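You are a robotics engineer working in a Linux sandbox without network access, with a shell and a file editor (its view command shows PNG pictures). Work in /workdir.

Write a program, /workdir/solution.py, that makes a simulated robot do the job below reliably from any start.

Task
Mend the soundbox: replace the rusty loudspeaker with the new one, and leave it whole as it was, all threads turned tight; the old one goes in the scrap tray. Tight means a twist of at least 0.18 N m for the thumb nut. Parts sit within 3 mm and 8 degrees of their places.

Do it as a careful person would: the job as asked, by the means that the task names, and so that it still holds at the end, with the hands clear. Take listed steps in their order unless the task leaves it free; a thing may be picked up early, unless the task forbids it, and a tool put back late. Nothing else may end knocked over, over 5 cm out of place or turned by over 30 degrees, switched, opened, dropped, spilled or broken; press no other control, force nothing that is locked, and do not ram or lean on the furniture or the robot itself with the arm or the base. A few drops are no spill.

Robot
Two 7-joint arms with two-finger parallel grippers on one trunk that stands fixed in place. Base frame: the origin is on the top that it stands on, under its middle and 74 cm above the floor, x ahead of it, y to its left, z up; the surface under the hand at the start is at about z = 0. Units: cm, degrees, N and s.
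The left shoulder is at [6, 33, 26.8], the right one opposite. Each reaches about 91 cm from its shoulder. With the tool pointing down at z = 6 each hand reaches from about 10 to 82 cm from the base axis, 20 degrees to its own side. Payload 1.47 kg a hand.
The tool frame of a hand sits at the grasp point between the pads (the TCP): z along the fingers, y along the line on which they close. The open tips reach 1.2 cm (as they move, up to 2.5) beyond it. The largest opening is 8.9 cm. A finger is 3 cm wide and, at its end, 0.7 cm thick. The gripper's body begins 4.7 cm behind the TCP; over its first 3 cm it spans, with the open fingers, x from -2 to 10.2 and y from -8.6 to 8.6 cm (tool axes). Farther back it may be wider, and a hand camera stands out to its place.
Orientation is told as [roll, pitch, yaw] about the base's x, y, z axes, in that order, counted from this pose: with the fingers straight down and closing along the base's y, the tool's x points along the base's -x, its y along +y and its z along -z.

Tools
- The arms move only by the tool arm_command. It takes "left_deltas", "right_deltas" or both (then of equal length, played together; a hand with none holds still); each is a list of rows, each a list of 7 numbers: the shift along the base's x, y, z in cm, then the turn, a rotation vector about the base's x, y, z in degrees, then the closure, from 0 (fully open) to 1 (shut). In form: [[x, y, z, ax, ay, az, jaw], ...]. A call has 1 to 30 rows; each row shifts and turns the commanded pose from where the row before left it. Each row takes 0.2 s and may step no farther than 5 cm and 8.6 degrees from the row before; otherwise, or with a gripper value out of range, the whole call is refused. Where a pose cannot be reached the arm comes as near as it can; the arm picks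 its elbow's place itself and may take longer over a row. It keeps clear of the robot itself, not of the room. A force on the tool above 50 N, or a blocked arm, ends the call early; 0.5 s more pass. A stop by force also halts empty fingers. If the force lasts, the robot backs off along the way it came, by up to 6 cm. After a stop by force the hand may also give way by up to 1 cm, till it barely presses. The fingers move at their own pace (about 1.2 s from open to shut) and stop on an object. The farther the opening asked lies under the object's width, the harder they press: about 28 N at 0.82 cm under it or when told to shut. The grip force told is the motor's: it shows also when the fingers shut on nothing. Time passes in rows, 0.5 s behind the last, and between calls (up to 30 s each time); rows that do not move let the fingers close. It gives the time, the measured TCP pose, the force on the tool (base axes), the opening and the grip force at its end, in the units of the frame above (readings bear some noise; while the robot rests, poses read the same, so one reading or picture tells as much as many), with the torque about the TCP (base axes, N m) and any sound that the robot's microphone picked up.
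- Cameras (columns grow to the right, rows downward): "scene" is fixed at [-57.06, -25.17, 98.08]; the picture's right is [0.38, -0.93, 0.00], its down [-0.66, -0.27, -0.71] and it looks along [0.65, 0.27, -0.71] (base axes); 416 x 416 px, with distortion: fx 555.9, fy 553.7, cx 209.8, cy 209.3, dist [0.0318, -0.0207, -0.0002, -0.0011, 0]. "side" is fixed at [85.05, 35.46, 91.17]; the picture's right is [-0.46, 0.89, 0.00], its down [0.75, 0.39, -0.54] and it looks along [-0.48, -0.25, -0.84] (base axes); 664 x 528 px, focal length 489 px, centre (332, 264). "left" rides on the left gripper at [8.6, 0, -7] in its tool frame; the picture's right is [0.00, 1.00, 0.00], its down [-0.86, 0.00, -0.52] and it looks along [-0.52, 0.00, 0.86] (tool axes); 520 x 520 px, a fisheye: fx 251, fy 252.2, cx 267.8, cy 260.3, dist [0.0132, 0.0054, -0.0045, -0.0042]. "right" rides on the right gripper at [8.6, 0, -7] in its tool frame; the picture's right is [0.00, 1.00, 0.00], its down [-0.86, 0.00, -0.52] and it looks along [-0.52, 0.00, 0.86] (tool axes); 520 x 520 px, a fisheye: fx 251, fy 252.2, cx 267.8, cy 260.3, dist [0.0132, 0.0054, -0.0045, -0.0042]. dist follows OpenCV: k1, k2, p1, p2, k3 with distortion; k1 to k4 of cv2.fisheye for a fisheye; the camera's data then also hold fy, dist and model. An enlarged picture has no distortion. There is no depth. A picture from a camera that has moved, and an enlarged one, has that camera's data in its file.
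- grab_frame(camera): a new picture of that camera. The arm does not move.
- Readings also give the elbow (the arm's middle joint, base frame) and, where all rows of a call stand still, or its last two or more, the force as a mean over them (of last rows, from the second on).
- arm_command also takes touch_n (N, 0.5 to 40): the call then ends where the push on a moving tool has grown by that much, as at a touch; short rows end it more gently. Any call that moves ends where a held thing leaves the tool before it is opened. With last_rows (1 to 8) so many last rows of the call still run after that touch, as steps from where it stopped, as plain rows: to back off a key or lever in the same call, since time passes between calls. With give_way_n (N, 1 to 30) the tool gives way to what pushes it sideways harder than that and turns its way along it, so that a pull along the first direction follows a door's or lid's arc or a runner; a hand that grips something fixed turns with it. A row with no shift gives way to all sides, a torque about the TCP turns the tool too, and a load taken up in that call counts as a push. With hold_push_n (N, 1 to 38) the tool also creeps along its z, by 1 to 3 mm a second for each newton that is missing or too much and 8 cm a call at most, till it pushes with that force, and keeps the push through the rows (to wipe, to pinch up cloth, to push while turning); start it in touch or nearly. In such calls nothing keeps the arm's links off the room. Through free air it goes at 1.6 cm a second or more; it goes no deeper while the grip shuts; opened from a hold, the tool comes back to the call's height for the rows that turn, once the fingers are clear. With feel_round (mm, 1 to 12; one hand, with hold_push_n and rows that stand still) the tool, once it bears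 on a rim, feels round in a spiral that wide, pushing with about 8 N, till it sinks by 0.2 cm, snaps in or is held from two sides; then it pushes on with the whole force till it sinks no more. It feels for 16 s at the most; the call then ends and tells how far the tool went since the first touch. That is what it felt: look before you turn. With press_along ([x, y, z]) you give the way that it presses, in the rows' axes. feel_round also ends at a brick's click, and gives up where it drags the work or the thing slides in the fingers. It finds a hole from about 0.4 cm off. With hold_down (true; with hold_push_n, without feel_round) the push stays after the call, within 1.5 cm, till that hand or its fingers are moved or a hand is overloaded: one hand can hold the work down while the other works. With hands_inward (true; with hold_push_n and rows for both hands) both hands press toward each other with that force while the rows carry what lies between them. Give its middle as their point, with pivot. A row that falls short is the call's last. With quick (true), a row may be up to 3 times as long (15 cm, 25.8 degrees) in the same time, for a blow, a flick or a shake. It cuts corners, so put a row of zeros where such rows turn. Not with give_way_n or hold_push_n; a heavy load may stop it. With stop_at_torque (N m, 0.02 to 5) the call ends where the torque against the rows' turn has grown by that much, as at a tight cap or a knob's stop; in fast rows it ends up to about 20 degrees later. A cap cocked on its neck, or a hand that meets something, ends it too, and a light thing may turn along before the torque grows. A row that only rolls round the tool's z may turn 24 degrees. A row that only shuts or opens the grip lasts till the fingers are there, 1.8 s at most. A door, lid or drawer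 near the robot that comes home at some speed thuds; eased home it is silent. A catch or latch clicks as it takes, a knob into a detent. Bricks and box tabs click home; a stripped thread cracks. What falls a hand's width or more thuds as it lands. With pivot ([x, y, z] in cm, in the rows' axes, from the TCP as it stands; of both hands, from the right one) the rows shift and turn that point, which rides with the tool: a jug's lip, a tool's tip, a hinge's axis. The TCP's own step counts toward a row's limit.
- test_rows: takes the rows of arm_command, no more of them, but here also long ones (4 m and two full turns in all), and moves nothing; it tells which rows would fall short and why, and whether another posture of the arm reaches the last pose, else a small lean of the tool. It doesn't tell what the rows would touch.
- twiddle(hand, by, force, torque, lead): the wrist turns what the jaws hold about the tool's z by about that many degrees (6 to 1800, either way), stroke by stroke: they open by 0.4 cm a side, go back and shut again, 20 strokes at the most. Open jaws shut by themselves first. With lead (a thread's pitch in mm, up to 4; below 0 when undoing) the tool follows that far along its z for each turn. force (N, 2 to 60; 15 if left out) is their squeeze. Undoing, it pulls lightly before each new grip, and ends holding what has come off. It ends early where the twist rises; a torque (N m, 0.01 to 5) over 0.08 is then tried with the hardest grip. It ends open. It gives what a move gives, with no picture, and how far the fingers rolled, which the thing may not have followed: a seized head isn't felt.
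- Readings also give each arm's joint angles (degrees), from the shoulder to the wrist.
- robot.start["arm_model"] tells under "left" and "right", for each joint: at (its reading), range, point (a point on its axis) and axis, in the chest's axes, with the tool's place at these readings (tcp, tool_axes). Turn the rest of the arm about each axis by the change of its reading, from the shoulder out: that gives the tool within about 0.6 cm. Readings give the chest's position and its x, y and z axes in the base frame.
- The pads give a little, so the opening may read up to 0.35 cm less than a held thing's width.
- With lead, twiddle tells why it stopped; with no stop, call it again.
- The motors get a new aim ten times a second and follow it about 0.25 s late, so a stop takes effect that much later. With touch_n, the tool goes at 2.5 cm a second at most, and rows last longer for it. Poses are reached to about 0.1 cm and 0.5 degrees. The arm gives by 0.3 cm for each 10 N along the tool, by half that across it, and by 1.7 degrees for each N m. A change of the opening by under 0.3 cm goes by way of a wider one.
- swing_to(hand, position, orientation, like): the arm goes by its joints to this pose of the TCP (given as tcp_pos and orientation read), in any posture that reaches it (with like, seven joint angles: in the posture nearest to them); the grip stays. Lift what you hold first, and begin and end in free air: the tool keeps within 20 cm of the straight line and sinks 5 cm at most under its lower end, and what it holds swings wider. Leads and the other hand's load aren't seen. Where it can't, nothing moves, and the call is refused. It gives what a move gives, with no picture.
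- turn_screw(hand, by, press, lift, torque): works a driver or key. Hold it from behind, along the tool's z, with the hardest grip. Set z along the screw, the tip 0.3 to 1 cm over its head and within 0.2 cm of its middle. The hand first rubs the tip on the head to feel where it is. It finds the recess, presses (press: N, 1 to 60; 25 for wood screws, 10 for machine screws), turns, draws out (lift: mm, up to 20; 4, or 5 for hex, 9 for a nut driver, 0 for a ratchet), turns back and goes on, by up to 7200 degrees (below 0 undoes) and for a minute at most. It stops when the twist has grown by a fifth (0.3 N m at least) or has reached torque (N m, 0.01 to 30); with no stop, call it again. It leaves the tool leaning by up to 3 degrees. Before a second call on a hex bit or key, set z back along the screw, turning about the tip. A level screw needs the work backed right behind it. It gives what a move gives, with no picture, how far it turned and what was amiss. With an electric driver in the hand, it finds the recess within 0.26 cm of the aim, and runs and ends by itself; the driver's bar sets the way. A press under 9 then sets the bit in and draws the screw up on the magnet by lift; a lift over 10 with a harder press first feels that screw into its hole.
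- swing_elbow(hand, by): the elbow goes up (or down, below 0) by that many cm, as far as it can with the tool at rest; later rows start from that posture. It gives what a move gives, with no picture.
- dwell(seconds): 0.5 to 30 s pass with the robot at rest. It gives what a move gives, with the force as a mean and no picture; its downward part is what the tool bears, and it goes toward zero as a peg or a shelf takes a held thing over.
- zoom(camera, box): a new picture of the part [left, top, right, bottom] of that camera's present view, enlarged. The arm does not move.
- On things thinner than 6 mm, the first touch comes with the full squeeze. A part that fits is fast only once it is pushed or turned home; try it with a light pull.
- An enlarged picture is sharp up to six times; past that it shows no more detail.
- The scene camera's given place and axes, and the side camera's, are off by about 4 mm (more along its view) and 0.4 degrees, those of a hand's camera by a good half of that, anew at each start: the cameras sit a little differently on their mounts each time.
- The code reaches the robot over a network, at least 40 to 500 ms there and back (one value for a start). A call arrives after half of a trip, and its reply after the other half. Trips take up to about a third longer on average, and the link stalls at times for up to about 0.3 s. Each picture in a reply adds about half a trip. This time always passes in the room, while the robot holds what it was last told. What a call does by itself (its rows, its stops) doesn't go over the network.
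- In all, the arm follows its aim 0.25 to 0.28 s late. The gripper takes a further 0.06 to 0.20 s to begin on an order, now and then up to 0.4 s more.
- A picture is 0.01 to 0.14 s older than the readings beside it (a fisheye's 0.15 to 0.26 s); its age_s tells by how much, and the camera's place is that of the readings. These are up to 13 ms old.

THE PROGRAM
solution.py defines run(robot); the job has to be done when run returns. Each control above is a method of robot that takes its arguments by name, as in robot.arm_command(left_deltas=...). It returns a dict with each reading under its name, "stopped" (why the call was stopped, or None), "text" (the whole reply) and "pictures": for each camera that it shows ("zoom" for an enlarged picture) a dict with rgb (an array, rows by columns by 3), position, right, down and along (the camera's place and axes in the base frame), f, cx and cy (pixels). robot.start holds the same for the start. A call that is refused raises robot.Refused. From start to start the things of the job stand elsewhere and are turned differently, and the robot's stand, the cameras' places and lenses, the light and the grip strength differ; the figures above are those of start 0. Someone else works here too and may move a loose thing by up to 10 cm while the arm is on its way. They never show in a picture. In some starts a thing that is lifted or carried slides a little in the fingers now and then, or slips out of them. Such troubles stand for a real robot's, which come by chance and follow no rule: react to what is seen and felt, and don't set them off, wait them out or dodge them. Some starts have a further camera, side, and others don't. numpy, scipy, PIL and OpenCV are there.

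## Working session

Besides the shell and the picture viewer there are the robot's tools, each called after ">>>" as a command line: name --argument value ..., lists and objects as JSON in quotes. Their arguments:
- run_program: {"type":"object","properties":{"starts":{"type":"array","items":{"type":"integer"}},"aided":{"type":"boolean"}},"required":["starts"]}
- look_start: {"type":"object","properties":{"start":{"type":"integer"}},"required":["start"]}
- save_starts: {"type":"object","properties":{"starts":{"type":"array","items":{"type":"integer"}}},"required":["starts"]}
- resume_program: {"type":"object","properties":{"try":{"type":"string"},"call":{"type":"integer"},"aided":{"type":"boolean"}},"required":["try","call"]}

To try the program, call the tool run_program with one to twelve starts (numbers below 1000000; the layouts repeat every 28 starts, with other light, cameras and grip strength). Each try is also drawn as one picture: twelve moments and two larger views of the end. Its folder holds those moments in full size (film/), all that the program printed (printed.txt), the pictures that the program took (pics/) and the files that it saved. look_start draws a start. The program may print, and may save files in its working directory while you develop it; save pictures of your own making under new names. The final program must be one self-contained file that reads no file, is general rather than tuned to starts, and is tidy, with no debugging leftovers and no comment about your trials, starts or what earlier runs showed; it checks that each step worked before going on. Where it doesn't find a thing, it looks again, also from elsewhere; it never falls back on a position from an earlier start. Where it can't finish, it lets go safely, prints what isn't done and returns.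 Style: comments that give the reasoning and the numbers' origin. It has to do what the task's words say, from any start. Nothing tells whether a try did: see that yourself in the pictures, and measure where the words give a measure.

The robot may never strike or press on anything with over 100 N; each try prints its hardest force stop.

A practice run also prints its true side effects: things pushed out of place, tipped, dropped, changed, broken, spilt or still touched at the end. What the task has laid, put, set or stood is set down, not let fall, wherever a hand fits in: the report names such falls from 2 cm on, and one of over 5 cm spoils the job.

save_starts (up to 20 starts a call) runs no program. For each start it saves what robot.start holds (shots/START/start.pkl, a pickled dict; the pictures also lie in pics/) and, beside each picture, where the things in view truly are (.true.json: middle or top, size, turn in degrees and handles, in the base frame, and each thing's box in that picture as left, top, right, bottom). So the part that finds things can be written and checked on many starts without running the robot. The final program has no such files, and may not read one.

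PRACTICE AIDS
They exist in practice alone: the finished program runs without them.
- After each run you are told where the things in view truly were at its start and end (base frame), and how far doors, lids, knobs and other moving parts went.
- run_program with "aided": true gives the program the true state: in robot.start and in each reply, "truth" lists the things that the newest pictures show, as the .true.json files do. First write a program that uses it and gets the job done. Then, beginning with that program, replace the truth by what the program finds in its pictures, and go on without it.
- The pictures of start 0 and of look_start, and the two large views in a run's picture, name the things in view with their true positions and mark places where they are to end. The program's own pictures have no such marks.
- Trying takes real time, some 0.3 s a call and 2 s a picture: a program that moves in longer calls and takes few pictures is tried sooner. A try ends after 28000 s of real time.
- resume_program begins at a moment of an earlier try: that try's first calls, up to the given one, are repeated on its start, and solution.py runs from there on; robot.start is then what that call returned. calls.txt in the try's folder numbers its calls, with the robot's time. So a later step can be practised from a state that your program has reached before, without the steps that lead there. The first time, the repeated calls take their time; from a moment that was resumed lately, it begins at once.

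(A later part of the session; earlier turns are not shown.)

```bash
cd /workdir; cat src/c_things.py src/d_arm.py
```

```text
# ---------------------------------------------------------------------------------------------------------------------
# The things of the job. Their sizes were measured in enlarged pictures and between the fingers.
# ---------------------------------------------------------------------------------------------------------------------

STUD_X = 5.9  # the two studs stand this far from the panel's middle
STUD_TOP = 9.0
NUT_MIDDLE = (0, 0, 0.95)  # of the nut's rim, which stands on a hub 0.5 high
HOLE = 0.6  # square holes, on studs of 0.4: 1 mm of play each way

# How far a first guess may be off (x, y, z, then turns about them), for a thing that lies flat and for one that may not.
FLAT = (1, 1, 0.4, 0.4, 0.4, 6)
LEVEL = (0.3, 0.3, 0, 0, 0, 1)
LOOSE = (1, 1, 0.8, 8, 6, 6)


class Thing(Shape):
    """A shape with its colours, the way to hold it, and its pose as last seen."""

    def __init__(self, name, size, seat=0.0, width=0.0, grip=0.0, plate=0.0, symmetry=180):
        super().__init__()
        self.name = name
        self.size = np.array(size)
        self.seat = seat  # the height of its underside when it is built in
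        self.width = width  # between the pads
        self.grip = grip  # the height of the TCP over its underside
        self.plate = plate  # the height over its underside at which the studs enter it
        self.symmetry = symmetry
        self.spots = []
        self.pose = None

    def paint(self, colours, z, *places):
        """Notes the colours to be seen at some places, and at their mirror images in both axes."""
        mirrored = {(x * i, y * j) for x, y in places for i in (1, -1) for j in (1, -1)}
        self.spots.append((colours, z, np.array(sorted(mirrored), float)))
        return self

    def holes(self, z):
        for x in (STUD_X, -STUD_X):
            self.mark(rectangle(HOLE, HOLE, x), z, weight=3)
        return self

    def corners(self, T, margin=0.0):
        outline = rectangle(*(self.size[:2] + 2 * margin))
        return apply(T, np.r_[np.c_[outline, np.zeros(4)], np.c_[outline, np.full(4, self.size[2])]])


def make_panel():
    panel = Thing("panel", (23, 13, 2.8))
    panel.solid(rectangle(23, 13), 0, 0.4, top=0.4).solid(rectangle(21, 11), 0.4, 2.8, sides=1, foot=1, shades=(REDDER, LIGHTER, DARKER))
    for x in (STUD_X, -STUD_X):
        panel.solid(oval(0.6, x=x, corners=6), 2.8, STUD_TOP, top=0)
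    panel.paint("brown", 2.8, (9.3, 4.3), (5, 4.5), (0, 4.5), (9.3, 0)).paint("brown black rust brass", 2.8, (4, 1))
    return panel.paint("table", 0, (14, 0), (13.5, 6), (8, 9), (0, 9))


def make_speaker(name, colour):
    speaker = Thing(name, (13.4, 5, 3.1), seat=2.8, width=3.6, grip=4.3)
    speaker.solid(rectangle(13.4, 5), 0, 0.3).holes(0.3).mark(oval(9, 4.4), 0.63, 0.3, DARKER)
    speaker.solid(oval(3.6), 1.9, 2.8, top=0).solid(oval(3.22), 2.8, 3.1)
    speaker.paint(colour, 0.9, (5.5, 1.3), (4, 1.9)).paint(colour, 3.7, (0.6, 0.6))
    return speaker.paint("black", 1.5, (3, 0.9)).paint("table tan red brown", 0.5, (8.5, 0), (5.5, 4.2))


def make_strap():
    strap = Thing("clamp strap", (13.4, 1.8, 1.1), seat=5.9, width=1.78, grip=2.8)
    strap.solid(rectangle(13.4, 1.8), 0, 0.3).holes(0.3).solid(rectangle(3.83, 1.78), 0.3, 1.1, foot=1)
    strap.paint("red", 1.1, (1.3, 0.3)).paint("steel glare", 0.3, (3.3, 0.3), (4.8, 0.3))
    return strap.paint("table brown black tan", 0, (0, 2.6), (4, 2))


def make_cover():
    cover = Thing("rear cover", (14.6, 5.9, 5.85), seat=2.8, width=1.62, grip=7.25, plate=4.2)
    cover.solid(rectangle(14.6, 5.9), 0, 4.48, sides=1, foot=1).holes(4.48)
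    cover.solid(rectangle(3.6, 1.62), 4.48, 5.85, top=0)
    for x in (2.5, 3, 3.5, 4):
        cover.mark(rectangle(0.13, 4.4, x), 4.48, 0.3, LIGHTER).mark(rectangle(0.13, 4.4, -x), 4.48, 0.3, LIGHTER)
    cover.paint("black", 4.48, (6.3, 2), (1, 2)).paint("black", 0, (6.3, 2), (0, 2))
    return cover.paint("table brown tan red", 2.2, (10.5, 0), (5, 6.2))


def make_nut():
    nut = Thing("thumb nut", (2.6, 2.6, 1.45), seat=7.3, width=2.6, grip=2.75, symmetry=30)
    # Its chamfer makes a second edge 0.5 mm inside the outline, but only at the outline does the colour change.
    nut.solid(oval(2.62, corners=12), 0.5, 1.41, sides=1, foot=1, shades=(YELLOWER, ANY, YELLOWER)).mark(oval(0.58, corners=12), 1.45, 0.3)
    nut.solid(oval(1.6, corners=12), 0, 0.5, top=0, sides=0.5, foot=0.5)
    return nut.paint("brass glare", 1.45, (0.55, 0.55)).paint("table brown black tan red", 0.7, (2.8, 0), (2, 2), (0, 2.8))


def make_tray():
    tray = Thing("scrap tray", (20, 13, 3))
    tray.solid(rectangle(19, 12), 0, 0.4, top=0)
    for side in (1, -1):
        tray.edge([8.5 * side, -6.5 * side, 3], [-8.5 * side, -6.5 * side, 3], 1, [0, 0, 1], [0, 0, 0])
        tray.edge([10 * side, -5 * side, 3], [10 * side, 5 * side, 3], 1, [0, 0, 1], [0, 0, 0])
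        tray.solid(rectangle(19.4, 0.3, y=6.15 * side), 0, 2.8, top=0).solid(rectangle(0.3, 12.4, 9.65 * side), 0, 2.8, top=0)
    tray.paint("red", 1.5, (8.7, 5.2), (4, 5.2), (0, 5.2), (8.7, 0))
    return tray.paint("table", 1.5, (12, 0), (12, 5), (7, 8.5), (0, 8.5))


def search(view, thing, near, radius, height=0.0, count=4):
    """The level poses within radius of a point at which the picture best shows a thing's colours, with their scores."""
    cell = 0.5 if thing.size[1] < 10 else 1.0
    border = int(16 / cell)
    axis = np.arange(-int(radius / cell) - border, int(radius / cell) + border + 1) * cell
    x, y = np.meshgrid(near[0] + axis, near[1] + axis, indexing="ij")
    layers = []
    for colours, z, places in thing.spots:
        points = np.c_[x.ravel(), y.ravel(), np.full(x.size, z + height)]
        # What is out of sight speaks neither for nor against.
        layer = np.where(view.sees(points), view.shows(colours, points), 0.35).astype(np.float32)
        layers.append((cv2.GaussianBlur(layer.reshape(x.shape), (0, 0), 0.35 / cell), places))
    yaws, inner = np.arange(0, thing.symmetry, 7.5 if thing.symmetry > 30 else 30), len(axis) - 2 * border
    scores = np.ones((len(yaws), inner, inner), np.float32)
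    for score, yaw in zip(scores, yaws):
        for layer, places in layers:
            shifts = np.round(places @ pose(yaw=yaw)[:2, :2].T / cell).astype(int) + border
            score *= 0.15 + 0.85 * sum(layer[i:i + inner, j:j + inner] for i, j in shifts) / len(shifts)
    found = []
    for _ in range(count):
        k, i, j = np.unravel_index(scores.argmax(), scores.shape)
        score = float(scores[k, i, j]) ** (1 / len(layers))
        found.append((score, pose((x[i + border, j + border], y[i + border, j + border], height), yaws[k])))
        around = int(3 / cell)
        scores[:, max(i - around, 0):i + around + 1, max(j - around, 0):j + around + 1] = 0
    return [(score, T) for score, T in found if score > 0.55]


def colour_score(view, thing, T, screens=()):
    """How well the picture shows a thing's colours at a pose, as far as they are in sight; on the scale of search."""
    shares = []
    for colours, z, places in thing.spots:
        points = apply(T, np.c_[places, np.full(len(places), z)])
        shown = view.shows(colours, points)[view.sees(points, screens)]
        shares.append(0.15 + 0.85 * (shown.sum() + 0.3) / (len(shown) + 0.5))
    return float(np.prod(shares) ** (1 / len(shares)))


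def at_known_height(view, thing, T, z, screens=()):
    """One picture tells distance worst of all; this slides a fit along the line of sight to a level pose at a height."""
    ray = view.eye - apply(T, [0, 0, thing.size[2] / 2])
    level = pose(T[:3, 3] + ray * (z - T[2, 3]) / ray[2], yaw_of(T))
    return fit([view], thing, level, LEVEL, screens, (3, 2))[0]


def best_fit(view, thing, guesses, freedom, screens=()):
    """Fits a thing from several guesses; returns the best pose and the share of its edges that the picture shows."""
    reach = float(np.clip(0.6 * view.scale(guesses[0][:3, 3]), 5, 16))
    rough = [fit([view], thing, T, freedom, screens, (reach, reach * 0.7, reach * 0.4, 3), 7) for T in guesses]
    rough.sort(key=lambda result: -result[1])
    return max((fit([view], thing, T, freedom, screens, (4, 3, 2)) for T, _ in rough[:2]), key=lambda result: result[1])


def leanings(view, thing, T):
    """A level pose, and the same one propped up at a side or an end, in the same place in the picture."""
    poses, middle = [], T[:3, 3] + [0, 0, 1.2]
    for roll, pitch in product((0, 11, -11, 22, -22), (0, 10, -10)):
        leaning = T @ nudge([0, 0, 0, roll, pitch, 0])
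        rise = T[2, 3] - thing.corners(leaning)[:, 2].min()
        ray = view.eye - middle
        leaning[:3, 3] += ray / ray[2] * (rise - 0.6) + [0, 0, 0.6]
        poses.append(leaning)
    if thing.symmetry < 180:
        # A nut can also lean steeply, or stand on its rim.
        poses += [T @ pose((0, 0, 0.3), yaw) @ pitched(pitch, NUT_MIDDLE) @ pose(yaw=spin)
                  for yaw in range(0, 360, 30) for pitch, spin in ((35, 0), (35, 15), (60, 0), (90, 0))]
    return poses

# ---------------------------------------------------------------------------------------------------------------------
# The table and the arms
# ---------------------------------------------------------------------------------------------------------------------


HIGH = 39.0  # a TCP height that clears the leaflet (26.5) with a part in the hand

# Bulges of a way (outward from the shoulder, upward, in roll) that take the hand round its arm's base or the mast.
STRAIGHT = (0, 0, 0)
DETOURS = list(product((0, 7, -5), (0, 8), (0, 80, -80)))


class Setback(Exception):
    """A step did not work out; it may be tried again after a new look."""


class Table:
    """A map, in cells of 1 cm, of where bare table was seen. The room is tight, so it also stands in for the walls."""

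    def __init__(self, free_points):
        x, y = np.meshgrid(np.arange(-30.0, 100), np.arange(-90.0, 90), indexing="ij")
        self.points = np.dstack([x, y, 0 * x])
        self.bare = np.zeros(x.shape, bool)
        self.free_points = np.array(free_points)
        self.bounds = ConvexHull(self.free_points).equations

    def in_sight(self, view, slant):
        steep = norm(self.points[..., :2] - view.eye[:2], axis=2) < view.eye[2] * math.tan(math.radians(slant))
        return steep & view.sees(self.points.reshape(-1, 3)).reshape(steep.shape)

    def add(self, view):
        bare = self.in_sight(view, 65) & view.shows("table", self.points)
        self.bare |= ndimage.binary_opening(ndimage.binary_closing(bare), np.ones((5, 5)))
        # Walls are flat, so none stands between two places that are free.
        self.bounds = ConvexHull(np.r_[self.points[self.bare][:, :2], self.free_points]).equations

    def room(self, xy):
        """How far a point is from the nearest place where a wall could be."""
        return -(self.bounds[:, :2] @ xy[:2] + self.bounds[:, 2]).max()

    def under(self, things, margin):
        return np.any([(abs(apply(inv(thing.pose), self.points)[..., :2]) < thing.size[:2] / 2 + margin).all(2) for thing in things], 0)

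    def hidden(self, things):
        """The large patches of the table ahead of the robot that none of the things accounts for, as the leaflet's."""
        sides = ConvexHull(self.points[self.bare][:, :2]).equations
        hidden = (self.points[..., :2] @ sides[:, :2].T + sides[:, 2] < 0).all(2) & (self.points[..., 0] > 16)
        hidden &= ~self.bare & ~self.under(things, 2)
        return hidden & ndimage.binary_dilation(ndimage.binary_opening(hidden, np.ones((11, 11))), iterations=6)

    def distance(self, cells):
        """A function that tells how far points in plan are from the nearest of the cells."""
        field = ndimage.distance_transform_edt(~cells)
        return lambda xy: ndimage.map_coordinates(field, np.moveaxis(xy[..., :2] - self.points[0, 0, :2], -1, 0), order=1)


class Arm:
    """One arm. Its hand's turn about the vertical is planned as a roll: 0 with the camera away from the shoulder."""

    def __init__(self, robot, readings, name):
        self.robot, self.readings, self.name = robot, readings, name
        self.side = 1 if name == "left" else -1
        self.shoulder = np.array(robot.start["arm_model"][name]["point"][0][:2])
        self.closure = 0.0
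        self.mount, self.focal_share = CAMERA_MOUNT, 1.0

    def call(self, control, **arguments):
        """Calls a control that moves this arm; returns why it stopped, or an empty text."""
        reply = getattr(self.robot, control)(**arguments)
        self.readings.update(reply)
        log_call(self, control, arguments, reply)  #DBG
        return reply["stopped"] or ""

    @property
    def gap(self):
        return self.readings[self.name + "_finger_gap"]

    @property
    def pose(self):
        T = pose(self.readings[self.name + "_tcp_pos"])
        T[:3, :3] = Rotation.from_euler("xyz", self.readings[self.name + "_orientation"], degrees=True).as_matrix()
        return T

    def polar(self, T):
        """A hand pose's bearing and distance from the shoulder, and its roll."""
        dx, dy = T[:2, 3] - self.shoulder
        bearing = math.degrees(math.atan2(dy, dx))
        return bearing, math.hypot(dx, dy), wrap(yaw_of(T) - bearing + 180)

    def from_polar(self, bearing, distance, z, roll):
        return pose([*(self.shoulder + distance * heading(bearing)), z], roll + bearing - 180)

    @property
    def roll(self):
        """The present roll; the last joint tells which way round it is counted."""
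        joint = self.side * self.readings[self.name + "_joint angles"][6]
        return joint + wrap(self.polar(self.pose)[2] - joint)

    def elbow(self, T):
        """Where the raised elbow is in plan, from the arm model's links (29.8 and 35.1, and 7.6 across the wrist)."""
        bearing, distance, _ = self.polar(T @ WRIST)
        out, up = distance - 7.6, (T @ WRIST)[2, 3] - 26.8
        span = math.hypot(out, up)
        opening = math.acos(np.clip((29.8 ** 2 + span ** 2 - 35.1 ** 2) / (2 * 29.8 * span), -1, 1))
        return self.shoulder + 29.8 * math.cos(math.atan2(up, out) + opening) * heading(bearing)

    def clearance(self, T, table):
        """The room left to the walls, with the gripper's two sides, the camera, the wrist and the elbow taken as balls."""
        centres = [*apply(T, [(0, 5.5, 7), (0, -5.5, 7), CAMERA_MOUNT[:3, 3], WRIST[:3, 3]]), self.elbow(T)]
        return min(table.room(centre) - radius for centre, radius in zip(centres, (4, 4, 4, 9.5, 12)))

    def rows(self, goals, step, bulge=STRAIGHT):
        """Rows through the goals along straight lines, never past the roll's end. The first is bowed by bulge."""
        start, roll, poses = self.pose, self.roll, [self.pose]
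        for goal in goals:
            goal_roll = self.polar(goal)[2]
            leans = [six_of(T @ pose(yaw=-yaw_of(T)))[3:] for T in (start, goal)]

            def between(share):
                out, up, extra_roll = np.multiply(bulge, math.sin(math.pi * share))
                T = pose(start[:3, 3] + share * (goal[:3, 3] - start[:3, 3]))
                T[:3, 3] += [*(out * heading(self.polar(T)[0])), up]
                rolled = np.clip(roll + share * (goal_roll - roll) + extra_roll, min(-120, roll, goal_roll), max(120, roll, goal_roll))
                turned = pose(yaw=rolled + self.polar(T)[0] - 180)
                return nudge([*T[:3, 3], *(leans[0] + share * (leans[1] - leans[0]))]) @ turned

            shares = np.linspace(0, 1, 25)
            steps = differences([between(share) for share in shares])
            effort = np.maximum(norm(steps[:, :3], axis=1) / step, norm(steps[:, 3:], axis=1) / 7.5) + 1e-6
            effort = np.r_[0, np.cumsum(effort)]
            marks = np.linspace(0, effort[-1], math.ceil(effort[-1]) + 1)[1:]
            poses += [between(share) for share in np.interp(marks, effort, shares)]
            start, roll, bulge = goal, goal_roll, STRAIGHT
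        return differences(poses)

    def can(self, goals, bulge=STRAIGHT):
        rows = self.rows(goals, 4, bulge)
        batch = math.ceil(len(rows) / 30)
        merged = [[*part[:, :3].sum(0), *total_turn(part[:, 3:]), self.closure]
                  for part in np.split(rows, range(batch, len(rows), batch))]
        reply = self.robot.test_rows(**{self.name + "_deltas": np.array(merged).tolist()})
        log_test(self, goals, reply)  #DBG
        return "every row is in reach" in reply["text"]

    def play(self, rows, **options):
        """Runs rows. Returns whether the touch asked for ended them; any other stop is a setback."""
        rows = np.c_[rows, np.full(len(rows), self.closure)]
        for first in range(0, len(rows), 30):
            stopped = self.call("arm_command", **{self.name + "_deltas": rows[first:first + 30].tolist()}, **options)
            if "as much as was asked" in stopped:
                return True
            if stopped:
                raise Setback(f"the {self.name} arm was stopped: {stopped}")
        return False

    def move(self, *goals, step=3.0, bulge=STRAIGHT, **options):
        # A still row at the end lets the arm come to rest before a picture is taken.
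        touched = self.play(np.r_[self.rows(goals, step, bulge), np.zeros((1, 6))], **options)
        if not touched and norm(self.pose[:3, 3] - goals[-1][:3, 3]) > 1.0:
            raise Setback(f"the {self.name} arm fell short of its aim")
        return touched

    def rise(self, z, **options):
        """Goes straight up to a height, if it is lower."""
        by = z - self.pose[2, 3]
        count = math.ceil(by / 2.5)
        return by > 0.3 and self.play([[0, 0, by / count, 0, 0, 0]] * count, **options)

    def settle(self, goal, within):
        """The joints move in jumps of up to 1 mm at the hand, so small corrections are repeated till one lands well."""
        self.move(goal, step=0.5)
        for _ in range(8):
            error = differences([self.pose, goal])[0]
            if norm(error[:2]) + abs(math.radians(error[5])) * STUD_X / 2 < within:
                return
            self.play([error * 0.7])

    def spread(self, gap):
        """Opens the fingers to a gap; 0 grips with the full force."""
        self.closure = closure_for(gap)
        self.play(np.zeros((1, 6)))

    def unwind(self):
        """Goes up high, and swings into the posture with the elbow over the shoulder and the wrist off its roll's end."""
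        self.rise(HIGH)
        bearing, distance, _ = self.polar(self.pose)
        roll = np.clip(self.roll, -120, 120)
        goal = self.from_polar(bearing, max(distance - 3, 25), self.pose[2, 3], roll)
        stopped = self.call("swing_to", hand=self.name, position=goal[:3, 3].tolist(),
                            orientation=[0.0, 0.0, wrap(yaw_of(goal))],
                            like=[-self.side * bearing, -35, 0, 130, 0, 85, self.side * roll])
        if stopped:
            raise Setback(f"the {self.name} arm was stopped: {stopped}")


def closure_for(gap):
    return float(np.clip(1 - gap / 8.85, 0, 1))


def differences(poses):
    """The shifts and turns, in the base's axes, from each pose to the next."""
    poses = np.array(poses)
    turns = Rotation.from_matrix(poses[1:, :3, :3] @ poses[:-1, :3, :3].transpose(0, 2, 1))
    return np.c_[np.diff(poses[:, :3, 3], axis=0), turns.as_rotvec(degrees=True)]


def total_turn(turns):
    total = np.eye(4)
    for turn in turns:
        total = nudge([0, 0, 0, *turn]) @ total
    return six_of(total)[3:]


def raised(T, by):
    return pose((0, 0, by)) @ T


def at_height(T, z):
    return raised(T, z - T[2, 3])
```

```bash
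cd /workdir; cat src/e_job.py
```

```text
# ---------------------------------------------------------------------------------------------------------------------
# Seeing
# ---------------------------------------------------------------------------------------------------------------------

CLEAR = STUD_TOP + 2.5  # the height at which fingertips and carried parts pass over the work
GOOD_EDGES = 0.62  # a thing in plain view shows over 0.7 of its edges, a wrong guess seldom over 0.5


class Bench:
    """The robot at its table: what is where, and how to look at it and get to it."""

    def __init__(self, robot):
        self.robot, self.readings = robot, dict(robot.start)
        self.arms = {name: Arm(robot, self.readings, name) for name in ("left", "right")}
        self.arm = self.arms["left"]
        self.panel, self.tray, self.cover, self.strap = make_panel(), make_tray(), make_cover(), make_strap()
        self.old, self.new = make_speaker("rusty loudspeaker", "rust"), make_speaker("new loudspeaker", "brass")
        self.nuts = [make_nut(), make_nut()]
        self.things = [self.panel, self.tray, self.cover, self.strap, self.old, self.new, *self.nuts]
        # The parts on the panel, each with its place in the panel's axes.
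        self.built = {part: pose((0, 0, part.seat)) for part in (self.old, self.strap, self.cover)}
        self.built.update({nut: pose((x, 0, nut.seat)) for nut, x in zip(self.nuts, (STUD_X, -STUD_X))})
        self.carried, self.held = None, None  # the part in the hand, and its pose in the hand's axes

        views = {name: View(picture) for name, picture in robot.start["pictures"].items()}
        self.table_colours = {name: view.table_colour for name, view in views.items()}
        # The room is open right behind the robot, where the cameras are, and where the hands start.
        free = [(-25, 45), (-25, -45), *(view.eye[:2] for view in views.values())]
        free += [arm.pose[:2, 3] + 7 * heading(angle) for arm in self.arms.values() for angle in range(0, 360, 45)]
        self.table = Table(free)
        for name, view in views.items():
            self.table.add(self.mounted(view, name))

    @property
    def other_arm(self):
        return self.arms["right" if self.arm.name == "left" else "left"]

    def mounted(self, view, camera):
        """Gives a hand camera's view its calibration and its fingers. The TCP's reading is truer than its told place."""
        if camera in self.arms:
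            arm = self.arms[camera]
            view.hand = view.camera @ inv(CAMERA_MOUNT)
            view.hand[:3, 3] = arm.pose[:3, 3]
            view.camera, view.focal = view.hand @ arm.mount, view.focal * arm.focal_share
            view.screens = [(hand_shape(arm.gap), view.hand)]
        return view

    def wide(self, camera):
        picture = self.robot.grab_frame(camera=camera)["pictures"][camera]
        view = self.mounted(View(picture, self.table_colours[camera]), camera)
        self.table.add(view)
        return view

    def enlarged(self, points, camera=None):
        """An enlarged picture that takes in the points, or None where most of them are out of that camera's field."""
        camera = camera or self.arm.name
        lens = View(self.robot.start["pictures"][camera], self.table_colours[camera])
        if camera in self.arms:
            lens.camera = self.arms[camera].pose @ self.arms[camera].mount
        if not lens.inside(lens.project(points.mean(0)), 25) or lens.inside(lens.project(points)).mean() < 0.5:
            return None
        # The enlargement is a flat picture that spans the box's corners; 45 degrees off the axis it grows too coarse.
        local = apply(inv(lens.camera), points)
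        flat = local[:, :2] / np.maximum(local[:, 2:], 1)
        limit = max(1.0, abs(flat.mean(0)).max() + 0.4)
        flat = np.clip(flat, -limit, limit)
        middle, half = (flat.min(0) + flat.max(0)) / 2, max(np.ptp(flat, axis=0).max() / 2, 0.09)
        corners = lens.project(apply(lens.camera, np.c_[rectangle(2 * half, 2 * half, *middle), np.ones(4)]), limit=1.4)
        size = lens.rgb.shape[1::-1]
        box = np.r_[np.clip(np.sort(corners, axis=0)[1], 0, size), np.clip(np.sort(corners, axis=0)[2], 0, size)]
        picture = self.robot.zoom(camera=camera, box=box.tolist())
        return self.mounted(View(picture["pictures"]["zoom"], self.table_colours[camera]), camera)

    def screens(self, thing, T):
        """What may hide a thing at the pose T: the part in the hand, and what is built on the panel."""
        screens = [(self.carried, self.arm.pose @ self.held)] if self.carried not in (None, thing) else []
        panel = T if thing is self.panel else self.panel.pose
        if panel is not None:
            screens += [(part, panel @ place) for part, place in self.built.items() if part is not thing]
            screens += [(self.panel, panel)] * (thing is not self.panel)
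        return screens

    def note(self, thing, T):
        """Keeps a thing's new pose, with the same end first as before."""
        if thing.pose is not None:
            T = T @ pose(yaw=round((yaw_of(thing.pose) - yaw_of(T)) / thing.symmetry) * thing.symmetry)
        thing.pose = T
        if thing is self.panel:
            for part, place in self.built.items():
                part.pose = T @ place

    def recognise(self, thing, view, guesses, freedom):
        """Fits a thing in a picture, and keeps its pose if edges and colours both bear it out."""
        screens = self.screens(thing, guesses[0])
        T, edges = best_fit(view, thing, guesses, freedom, screens)
        colours = colour_score(view, thing, T, self.screens(thing, T))
        log_fit(self, view, thing, T, edges, colours)  #DBG
        if edges < GOOD_EDGES or edges + colours < 1.3:
            return False
        rest = thing.seat if thing in self.built else 0
        if not thing.width or abs(T[2, 3] - rest) < 0.2 and tilt_of(T) < 3:
            T = at_known_height(view, thing, T, rest, screens)
        self.note(thing, T)
        return True

    def check(self, thing, view=None):
        """Looks whether a thing is about where it should be, and measures it there."""
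        view = view or self.enlarged(thing.corners(thing.pose, 1.2))
        freedom = LOOSE if thing.width else FLAT
        if thing in self.nuts and tilt_of(thing.pose) < 5:
            freedom = (0.6, 0.6, 0.2, 2, 2, 8)
        shifts = [(0, 0), (0.6, 0), (-0.6, 0), (0, 0.6), (0, -0.6)]
        guesses = [thing.pose @ pose((x, y, 0), yaw) for x, y in shifts for yaw in (0, 15)[:1 + (thing in self.nuts)]]
        return view is not None and self.recognise(thing, view, guesses, freedom)

    def is_mistaken(self, thing, T, view):
        """Whether a nut at the pose T would be in line with the other nut, or with the brass of the new speaker."""
        if thing not in self.nuts:
            return False
        others = [apply(nut.pose, NUT_MIDDLE) for nut in self.nuts if nut is not thing]
        others += [apply(self.new.pose, (x, 0, 1)) for x in (-5, 0, 5)] * (self.new not in self.built)
        ray = apply(T, NUT_MIDDLE) - view.eye
        return norm(np.cross(others - view.eye, ray), axis=1).min() < 2 * norm(ray)

    def spot(self, thing, view, camera):
        """Seeks a thing in a wide picture, and enlarges the likeliest places to make sure."""
        near, radius = ((35, 0), 62) if thing.pose is None else (thing.pose[:3, 3], 40)
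        found = search(view, thing, near, radius)
        if self.panel.pose is not None and thing.width:
            # A part that has slipped may have come to lie on the work.
            top = max([self.panel.size[2]] + [part.seat + min(part.size[2], 4.5) for part in self.built if part.seat < thing.seat])
            found += search(view, thing, self.panel.pose[:3, 3], 10, top, 2)
        ranked = []
        for score, T in found:
            if not self.is_mistaken(thing, T, view):
                guesses = leanings(view, thing, T)[::3] if thing.width else [T]
                ranked.append((score + best_fit(view, thing, guesses, LOOSE if thing.width else FLAT, self.screens(thing, T))[1] / 2, T))
        for _, T in sorted(ranked, key=lambda entry: -entry[0])[:2]:
            close = self.enlarged(thing.corners(T, 3), camera)
            if close is None:
                continue
            for _, T in search(close, thing, T[:3, 3], 3, T[2, 3], 1):
                if self.is_mistaken(thing, T, close):
                    continue
                turned = [T @ pose((x, 0, 0), yaw) for x in (0, 0.5, -0.5) for yaw in (0, 7, -7)]
                if thing.width and self.recognise(thing, close, leanings(close, thing, T) + turned, LOOSE):
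                    return True
                if not thing.width and self.recognise(thing, close, turned, FLAT):
                    return True
        return False

    def find(self, things, arms):
        """Looks for things through every camera, and then from new viewpoints with the given arms."""
        missing, unseen = list(things), norm(self.table.points[..., :2] - (25, 0), axis=2) < 60
        cameras = sorted(self.table_colours, key=lambda name: (name != self.arm.name, name not in self.arms))
        for _ in range(7):
            for camera in cameras:
                view = self.wide(camera)
                missing = [thing for thing in missing if not self.spot(thing, view, camera)]
                if not missing:
                    return
                if camera in self.arms:
                    unseen &= ~self.table.in_sight(view, 40)
            cameras = [self.change_viewpoint(arms, unseen).name]
        raise Setback(f"the {missing[0].name} is nowhere to be seen")

    def change_viewpoint(self, arms, unseen):
        """Takes one of the hands to the safe pose that shows most of what is unseen; returns its arm."""
        lens, options = View(self.robot.start["pictures"]["left"], np.zeros(3)), []
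        cells = self.table.points[unseen & ndimage.binary_fill_holes(ndimage.binary_dilation(self.table.bare, iterations=8))][::7]
        for arm, bearing, distance, roll in product(arms, range(-90, 91, 18), (26, 36, 48), (-110, -55, 0, 55, 110)):
            goal = arm.from_polar(bearing, distance, HIGH, roll)
            if arm.clearance(goal, self.table) > 1:
                lens.camera = goal @ CAMERA_MOUNT
                steep = norm(cells[:, :2] - lens.eye[:2], axis=1) < 0.8 * lens.eye[2]
                options.append(((steep & (lens.project(cells)[:, 1] < 340) & lens.sees(cells)).sum(), arm, goal))
        for arm in arms:
            arm.rise(HIGH)
        for _, arm, goal in sorted(options, key=lambda option: -option[0])[:25]:
            if arm.can([goal]):
                arm.move(goal)
                return arm
        raise Setback("there is no safe place to look from")

    # -----------------------------------------------------------------------------------------------------------------
    # Getting about
    # -----------------------------------------------------------------------------------------------------------------

    def awkwardness(self, T):
        """0 for an easy hand pose; it grows with the roll, near the ends of the reach and near walls."""
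        arm = self.arm
        _, distance, roll = arm.polar(T @ WRIST)
        cost = (roll / 130) ** 4 + max(0, 24 - distance) / 4 + max(0, distance - 62) / 6
        return cost + max(0, -arm.clearance(raised(T, 8), self.table))

    def obstruction(self, hand, gap, part):
        """How deep the hand, at a pose and an opening, would be in the table or in things other than a part."""
        points = apply(hand, hand_underside(gap))
        others = [thing for thing in self.things if thing is not part and norm(thing.pose[:2, 3] - hand[:2, 3]) < 25]
        return max([0.1 - points[:, 2].min(), 0] + [thing.depth(apply(inv(thing.pose), points)) for thing in others])

    def make_way(self, sites):
        """Parks the idle arm high, clear of the walls, and far from the lines along which the other one reaches."""
        idle, options = self.other_arm, []
        reach = np.concatenate([np.linspace(self.arm.shoulder, site[:2], 12) for site in sites])
        for bearing, distance, roll in product(range(-90, 91, 10), (23, 28, 34, 42), (-100, -50, 0, 50, 100)):
            goal = idle.from_polar(bearing, distance, HIGH + 9, roll)
            if idle.clearance(goal, self.table) > 1:
                room = min(norm(reach - point[:2], axis=1).min() for point in (goal[:, 3], (goal @ CAMERA_MOUNT)[:, 3]))
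                options.append((min(room, 34) - 0.05 * norm(goal[:2, 3] - idle.pose[:2, 3]) - 0.005 * abs(roll - idle.roll), goal))
        for _, goal in sorted(options, key=lambda option: -option[0])[:20]:
            if idle.can([goal]):
                idle.move(goal)
                return

    def travel_height(self):
        lowest = self.carried.corners(self.held)[:, 2].min() if self.carried else 0
        return CLEAR + max(2.5, -lowest)

    def go(self, options):
        """Of some options, each a pose to go to and those to follow, goes to the first within reach, and returns it."""
        arm = self.arm
        sites = [arm.pose[:, 3], self.panel.pose[:, 3], options[0][0][:, 3]]
        for remedy, bulges in ((None, [STRAIGHT, (7, 0, 0)]), (lambda: self.make_way(sites), DETOURS), (arm.unwind, DETOURS)):
            if remedy:
                remedy()
            for (hover, *goals), bulge in product(options, bulges):
                near = norm(hover[:2, 3] - arm.pose[:2, 3]) < 1.5
                z = max(hover[2, 3], arm.pose[2, 3] if near or arm.pose[2, 3] > 26 else self.travel_height())
                arm.rise(z)
                start, way = arm.pose, [at_height(hover, z), hover]
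                if arm.can(way + goals, bulge):
                    # Where a wall could be, the hand goes slowly and stops at a touch.
                    gently = {"touch_n": 10} if arm.clearance(hover, self.table) < 0 else {}
                    log("   WALL", round(arm.clearance(hover, self.table), 1)) if gently else 0  #DBG
                    if arm.move(*way, bulge=bulge, **gently):
                        arm.move(start)
                        raise Setback("the hand has touched something on its way")
                    return (hover, *goals)
        raise Setback("the place is out of reach")

    def begin(self):
        """Finds the work, chooses the arm for it, and calibrates that arm's camera."""
        for arm in self.arms.values():
            # The wrists start near the end of their roll, where the elbow would swing out to make up for it.
            arm.unwind()
        self.find([self.panel, self.new, self.tray], list(self.arms.values()))
        sites = [thing.pose[:, 3] for thing in (*self.nuts, self.new, self.tray)]

        def unfitness(arm):
            distances = np.array([norm(site[:2] - arm.shoulder) for site in sites])
            return (np.maximum(20 - distances, 0) * 4 + np.maximum(distances - 55, 0)).sum() + distances.mean() / 10

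        self.arm = min(self.arms.values(), key=unfitness)
        self.make_way(sites)
        for _ in range(3):
            if self.calibrate():
                return
        raise Setback("the hand camera could not be calibrated")

    def view_panel(self, roll=None, shift=0.0, z=19.0):
        """Brings the camera over the panel, from where all its outline shows, and measures it; returns the picture."""
        for _ in range(3):
            middle = pose([*self.panel.pose[:2, 3], z], yaw_of(self.panel.pose))
            if roll is None:
                poses = sorted((middle, middle @ pose(yaw=180)), key=self.awkwardness)
            else:
                poses = [self.arm.from_polar(*self.arm.polar(middle)[:2], z, share * roll) for share in (1, 0.5, 0)]
            self.go([[T @ pose((x, y, 0))] for T in poses for x, y in ((4, shift), (0, 0))])
            view = self.enlarged(self.panel.corners(self.panel.pose, 0.5))
            if self.check(self.panel, view):
                return view
            self.find([self.panel], [self.arm])
        raise Setback("the panel could not be measured")

    def calibrate(self):
        """The camera sits some mm off its told place. Its true mount is the one with which all views of the box agree."""
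        arm, seen = self.arm, []
        sense = 1 if arm.roll > 0 else -1
        for roll, shift, z in ((85, 0, 29), (85, 0, 16), (30, 4, 16), (-30, -4, 16), (-85, 0, 19)):
            view = self.view_panel(sense * roll, shift, z)
            # Each view is first fitted freely on its own, to find out which edge is which.
            for thing in (self.panel, self.cover):
                screens = self.screens(thing, thing.pose)
                T, _ = fit([view], thing, thing.pose, (0.5, 0.5, 0.5, 0.5, 0.5, 2), screens, (10, 6, 4, 3, 2))
                seen.append((thing, Edges(view, thing, T, screens, 8).match(2), view.focal / arm.focal_share))

        def misfit(x):
            panel = self.panel.pose @ pose((x[7], x[8], 0), x[9])
            poses = {self.panel: panel, self.cover: panel @ pose((x[10], x[11], self.cover.seat), x[12])}
            errors = [x[:7] / [0.3, 0.3, 0.5, 0.3, 0.3, 0.3, 0.005]]
            for thing, edges, focal in seen:
                edges.view.focal = focal * (1 + x[6])
                errors.append(edges.misfit(poses[thing], edges.view.hand @ CAMERA_MOUNT @ nudge(x[:6])) * edges.trust ** 0.5)
            return np.concatenate(errors)

        result = least_squares(misfit, np.zeros(13), loss="soft_l1", x_scale=[1] * 6 + [0.01] + [1] * 6, max_nfev=30)
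        log("calibration", r2(result.x[:6]), round(result.x[6], 4), r2(result.x[7:]), np.percentile(abs(result.fun), 85).round(2))  #DBG
        # The views disagree if the box was moved in between.
        if np.percentile(abs(result.fun), 85) > 1.5:
            return False
        arm.mount, arm.focal_share = CAMERA_MOUNT @ nudge(result.x[:6]), 1 + result.x[6]
        self.note(self.panel, self.panel.pose @ pose((*result.x[7:9], 0), result.x[9]))
        return True
```

```bash
cd /workdir; sed -n 1,260p src/f_work.py
```

```text
# ---------------------------------------------------------------------------------------------------------------------
# The job
# ---------------------------------------------------------------------------------------------------------------------

PITCH = 0.8  # of the nuts' thread, in mm
# N m. 0.18 is asked for; jolts in the wrist can end a stroke up to 0.07 early, and the pads slip at about 0.5.
TIGHT, FIRM = 0.26, 0.35
STROKE = 90
TURNS = 9  # at the most; the thread has between six and seven
THREAD_LENGTH = 0.45  # a nut drops freely down its stud till it is this far over its seat

# Places (x, y, turn) on the tray's floor of 19 x 12 that leave the speaker's 13.4 x 5 at least 1 cm of room.
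IN_TRAY = [(0, 0, 0), (0, 0, 20), (0, 0, -20), (1.5, 1.5, 0), (1.5, -1.5, 0), (-1.5, 1.5, 0), (-1.5, -1.5, 0)]

# Where to aim next when a part lands on the studs' tips: again at the middle, then on ever wider rings around it.
AIMS = [(0, 0)] * 3 + [tuple(radius * heading(angle + turn)) for radius, turn in ((0.07, 0), (0.12, 45), (0.17, 0), (0.23, 45))
                       for angle in (0, 180, 90, 270)]

# A nut tips from its head onto its rim once turned by 70 degrees, and from its rim onto its hub once turned by 20. At a
# pitch of 45 the corners of the pads still reach down to it, and at -34 the camera still clears the table.
GRIP_PITCH, RELEASE_PITCH = 45, -34
PAD_CORNER, PAD_TIP = (1.1, 0, -2.3), (0, 0, -2.15)


class Mender(Bench):
    """Takes the soundbox apart and builds it up again with one hand, looking before and after each step."""

    def __init__(self, robot):
        super().__init__(robot)
        self.places = dict(self.built)
        self.places[self.new] = self.places[self.old]
        self.label = None
        self.lost = None  # a part that has slipped out of the fingers, till it is fit to be picked up again
        self.rolling = None  # the point of the pads at which a nut is held to be rolled over
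        self.failed_grips, self.failed_spots = [], []

    def steps(self):
        """What is to be done, in the order of the leaflet: (what it is for, how, with which part)."""
        return [("take off the", self.put_aside, part) for part in (*self.nuts, self.cover, self.strap)] + [
            ("scrap the", self.scrap, self.old)] + [
            ("fit the", self.build_in, part) for part in (self.new, self.strap, self.cover, *self.nuts)]

    # -----------------------------------------------------------------------------------------------------------------
    # Taking hold
    # -----------------------------------------------------------------------------------------------------------------

    def grips(self, part):
        """The hand poses that hold a part across its width, the handiest first."""
        middle = part.pose @ pose((0, 0, part.grip))
        if part in self.built:
            middle = pose(middle[:3, 3], yaw_of(self.panel.pose if part in self.nuts else middle))
            return sorted((middle, middle @ pose(yaw=180)), key=self.awkwardness)
        options = []
        # Where something is in the way, the hand may shift along the pads, or lean about the line on which they close.
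        leans = [(0, 0)] + [(lean, 0.4) for lean in (0, 18, -18, 33, -33)]
        for turn, shift, (lean, lift) in product(range(0, 360, part.symmetry), (0, 0.6, -0.6), leans):
            grip = middle @ pose(yaw=turn) @ pose((shift, 0, 0)) @ pitched(lean, (0, 0, -1.8)) @ pose((0, 0, lift))
            cost = self.awkwardness(grip) + 2 * (abs(shift) + lift) + abs(lean) / 8 + max(0, tilt_of(grip) - 25) / 4
            cost += 8 * min(self.obstruction(grip, part.width + 1.8, part), 2)
            cost += 4 * sum(norm(six_of(inv(failed) @ grip) / [1, 1, 1, 20, 20, 50]) < 1 for failed in self.failed_grips)
            if part not in (self.old, *self.nuts):
                cost += self.seats(part, inv(grip) @ part.pose)[0][0]
            options.append((cost, grip))
        return [grip for _, grip in sorted(options, key=lambda option: option[0])[:12]]

    def seats(self, part, held):
        """The ways a held part can go on the panel, as (cost, place), the best first. As it was before is preferred."""
        options = []
        for turn in range(0, 360, part.symmetry):
            place = self.places[part] @ pose(yaw=turn)
            hand = self.panel.pose @ place @ inv(held)
            # The panel is measured best with the camera over its middle line.
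            askew = abs(wrap(yaw_of(hand) - yaw_of(self.panel.pose), 180)) / 20
            options.append((self.awkwardness(hand) + (askew if part in self.nuts else 1.2 * (turn > 0)), place))
        return sorted(options, key=lambda option: option[0])

    def approach(self, part):
        """Brings the open fingers down around a part, following it if it has been moved."""
        arm = self.arm
        for _ in range(4):
            if part in self.built:
                self.view_panel()
            _, grip = self.go([(grip @ pose((0, 0, 7 if part in self.built else 10)), grip) for grip in self.grips(part)])
            arm.spread(part.width + 1.8)
            offset = inv(part.pose) @ grip
            for height in (2.5, 0):
                expected = part.pose
                view = self.enlarged(part.corners(part.pose, 1.2))
                if not self.check(part, view):
                    arm.rise(self.travel_height() + 4)
                    self.find([self.panel] * (part in self.built) + [part], [arm])
                    break
                if norm(part.pose[:3, 3] - expected[:3, 3]) > 1.5:
                    break
                if height and part in (self.old, self.new):
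                    self.read_label(part, view)
                grip = part.pose @ offset if part not in self.nuts else pose(part.pose[:3, 3] - expected[:3, 3]) @ grip
                if part in self.built or tilt_of(grip) < 3:
                    grip = pose(grip[:3, 3], yaw_of(grip))
                if arm.move(grip @ pose((0, 0, height)), step=0.5 if height else 0.25, touch_n=5):
                    self.failed_grips.append(grip)
                    arm.move(arm.pose @ pose((0, 0, 4)), step=1)
                    break
            else:
                arm.settle(grip, 0.07)
                return
        raise Setback(f"the fingers could not get around the {part.name}")

    def read_label(self, speaker, view):
        """Nothing but the label on its magnet tells a speaker's ends apart; the new one is turned like the old one."""
        x, y = np.meshgrid(np.linspace(-1.2, 1.2, 48), np.linspace(-0.5, 0.5, 20))
        light = view.at(view.project(apply(speaker.pose, np.dstack([x, y, 0 * x + speaker.size[2]]))), view.tints)[..., 2]
        label = cv2.GaussianBlur(light, (0, 0), 0.8) - cv2.GaussianBlur(light, (0, 0), 3)
        if speaker is self.old:
            self.label = label if self.label is None else self.label
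        elif self.label is not None:
            alike = [cv2.matchTemplate(turned, self.label[2:-2, 2:-2], cv2.TM_CCOEFF_NORMED).max() for turned in (label, label[::-1, ::-1].copy())]
            log("   label", r2(alike))  #DBG
            self.places[speaker] = self.places[self.old] @ pose(yaw=180 * int(np.argmax(alike)))

    def take(self, part):
        """Picks up a part from wherever it is, and lifts it clear of the work."""
        if self.carried is part:
            return
        self.approach(part)
        arm, held = self.arm, inv(self.arm.pose) @ part.pose
        if part in self.nuts and part in self.built and not self.undo_nut():
            raise Setback("the thumb nut did not come off")
        arm.spread(0)
        if abs(arm.gap - part.width) > 0.4:
            arm.spread(part.width + 2.2)
            raise Setback(f"the fingers missed the {part.name}")
        held[1, 3] = 0
        self.carried, self.held = part, held
        self.built.pop(part, None)
        if arm.rise(self.travel_height(), touch_n=15):
            raise Setback(f"the {part.name} is stuck")
        self.measure_hold()

    def measure_hold(self):
        """Makes sure that the part is still in the hand, and finds how it sits there. It can slide along the pads."""
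        part, arm = self.carried, self.arm
        if arm.gap < part.width - 0.6:
            raise Setback(f"the {part.name} has slipped out of the fingers")
        expected = arm.pose @ self.held
        view = self.enlarged(part.corners(expected, 0.6))
        slides = [(0, 0, 0)] + [(x, z, 0) for x in (-0.8, -0.4, 0, 0.4, 0.8) for z in (0, -0.5) if x or z]
        slides += [(0, 0, pitch) for pitch in (-14, -7, 7, 14)] * (part not in self.nuts)
        guesses = [arm.pose @ nudge([x, 0, z, 0, pitch, 0]) @ self.held for x, z, pitch in slides]
        freedom = (0.5, 0.15, 0.4, 1, 5, 2)
        if part in self.nuts:
            guesses, freedom = [T @ pose(yaw=yaw) for T in guesses for yaw in (0, 15)], (0.4, 0.4, 0.15, 1.5, 1.5, 8)
        T, edges = best_fit(view, part, guesses, freedom, [(self.panel, self.panel.pose)])
        log_fit(self, view, part, T, edges, tag="held")  #DBG
        if edges < 0.45:
            raise Setback(f"the {part.name} can't be made out in the hand")
        if part in self.nuts and abs(T[2, 3] - expected[2, 3]) < 0.2 and tilt_of(expected) < 2:
            T = at_known_height(view, part, T, expected[2, 3])
        self.held, part.pose = inv(view.hand) @ T, T
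        log("   held", r2(six_of(self.held)))  #DBG

    def let_go(self):
        part, arm = self.carried, self.arm
        part.pose, self.carried = arm.pose @ self.held, None
        arm.spread(part.width + 1.6)

    def stroke(self, by, **options):
        """Turns the nut between the fingers by one stroke; returns why that ended.

        Left to itself the wrist would roll on to its end, where the elbow swings out and the camera meets the arm's
        base. So the open fingers first go back, by whole flats of the nut, till the stroke lies about the roll 0.
        """
        arm = self.arm
        arm.closure = closure_for(self.nuts[0].width + 1.2)
        flats = round((by / 2 - arm.polar(arm.pose)[2]) / 30)
        arm.play(np.r_[np.zeros((1, 6)), np.tile([0, 0, 0, 0, 0, math.copysign(7.5, flats)], (4 * abs(flats), 1))])
        return arm.call("twiddle", hand=arm.name, by=by, lead=math.copysign(PITCH, by), **options)

    def undo_nut(self):
        """Unscrews the nut, with a light pull after each turn: while it is on its thread, the box's weight holds it back."""
        arm = self.arm
        for _ in range(TURNS):
            if any(self.stroke(-STROKE) for _ in range(360 // STROKE)):
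                break
            arm.spread(0)
            start = arm.pose
            if not arm.move(raised(start, 0.6), step=0.08, touch_n=2):
                return True
            arm.move(start, step=0.1)
        return False

    def tighten_nut(self):
        """Runs the nut down, nips it up, and makes sure that it then stands against the torque instead of turning on."""
        nipped = False
        for _ in range(TURNS * 360 // STROKE):
            stopped = self.stroke(STROKE, torque=TIGHT)
            if "rose to the torque" in stopped:
                if nipped and self.readings["fingers rolled"] < 30:
                    return True
                self.stroke(STROKE, torque=FIRM)
                nipped = True
            elif stopped:
                break
        return False

    # -----------------------------------------------------------------------------------------------------------------
    # Setting down
    # -----------------------------------------------------------------------------------------------------------------

    def set_down(self, targets):
        """Lowers the part in the hand at the first of the target poses that can be reached, till it rests, and lets go."""
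        arm, part = self.arm, self.carried
        hands = [T @ inv(self.held) for T in targets]
        _, hand = self.go([(at_height(hand, self.travel_height()), hand) for hand in hands])
        target = hand @ self.held
        self.measure_hold()
        if part in self.nuts:
            target = pose(target[:3, 3], yaw_of(part.pose))
        hand = target @ inv(self.held)
        if not arm.move(at_height(hand, arm.pose[2, 3]), raised(hand, 0.7), step=0.5, touch_n=4):
            arm.move(raised(hand, -0.25), step=0.1, touch_n=2.5)
        if arm.pose[2, 3] > hand[2, 3] + 0.6:
            self.failed_spots.append(target[:2, 3])
            raise Setback(f"something is in the way under the {part.name}")
        if arm.gap < part.width - 0.6:
            raise Setback(f"the {part.name} has slipped out of the fingers")
        self.let_go()
        arm.rise(hand[2, 3] + 10)
        if not self.check(part):
            self.find([part], [arm])

    def free_spots(self, part, pitch):
        """Poses on bare table for the part in the hand: in easy reach, near the panel, with room to pitch the hand."""
        arm, table, rows = self.arm, self.table, np.linspace(-1, 1, 5)[:, None]
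        self.wide(arm.name)
        lying = [thing for thing in self.things if thing not in self.built and thing is not part]
        room = table.distance(~table.bare | table.under([thing for thing in lying if thing.size[1] > 3], 0.5))
        headroom = table.distance(table.hidden(self.things))
        others = np.concatenate([apply(thing.pose, rows * [thing.size[0] / 2 - 1, 0, 0])[:, :2] for thing in lying]
                                + [[spot] for spot in self.failed_spots] + [[self.other_arm.pose[:2, 3]]])

        xy = table.points[::2, ::2, :2].reshape(-1, 2)
        distance = norm(xy - arm.shoulder, axis=1)
        wrist = distance - (pitched(pitch) @ WRIST)[0, 3]
        xy = xy[(room(xy) > 4) & (np.minimum(distance, wrist) > 20) & (np.maximum(distance, wrist) < 68)]
        cost = np.maximum(10 - room(xy), 0) / 2 + norm(xy - self.panel.pose[:2, 3], axis=1) / 15
        cost += np.maximum(8 - norm(xy[:, None] - others, axis=2).min(1), 0)
        cost += np.maximum(22 - norm(xy - self.other_arm.pose[:2, 3], axis=1), 0) / 4
        # The mast stands at the origin, and the gap between it and an arm's base is hardly wider than the hand.
        cost += np.maximum(22 - norm(xy, axis=1), 0) / 2 + np.maximum(14 - xy[:, 0], 0) / 2
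        # The hand travels lower than the leaflet's top, and its camera stands out by 12.6.
        for start in (arm.pose[:2, 3], self.panel.pose[:2, 3]):
            cost += 2 * np.maximum(12.6 - headroom(np.linspace(start, xy, 12)), 0).mean(0)

        options = []
        # Only at a roll of 0 does the hand pitch in the arm's own plane; at others the elbow would swing out.
        for index, roll in product(np.argsort(cost)[:150], [0] if pitch else range(-90, 91, 30)):
            hand = arm.from_polar(*arm.polar(pose((*xy[index], 0)))[:2], part.grip, roll)
            T, leaning = pose((*xy[index], 0), yaw_of(hand @ self.held)), hand @ pitched(pitch)
            line = np.r_[apply(T, rows * [part.size[0] / 2 - 1, 0, 0]), apply(leaning, (rows + 1) * [0, 0, 8])][:, :2]
```

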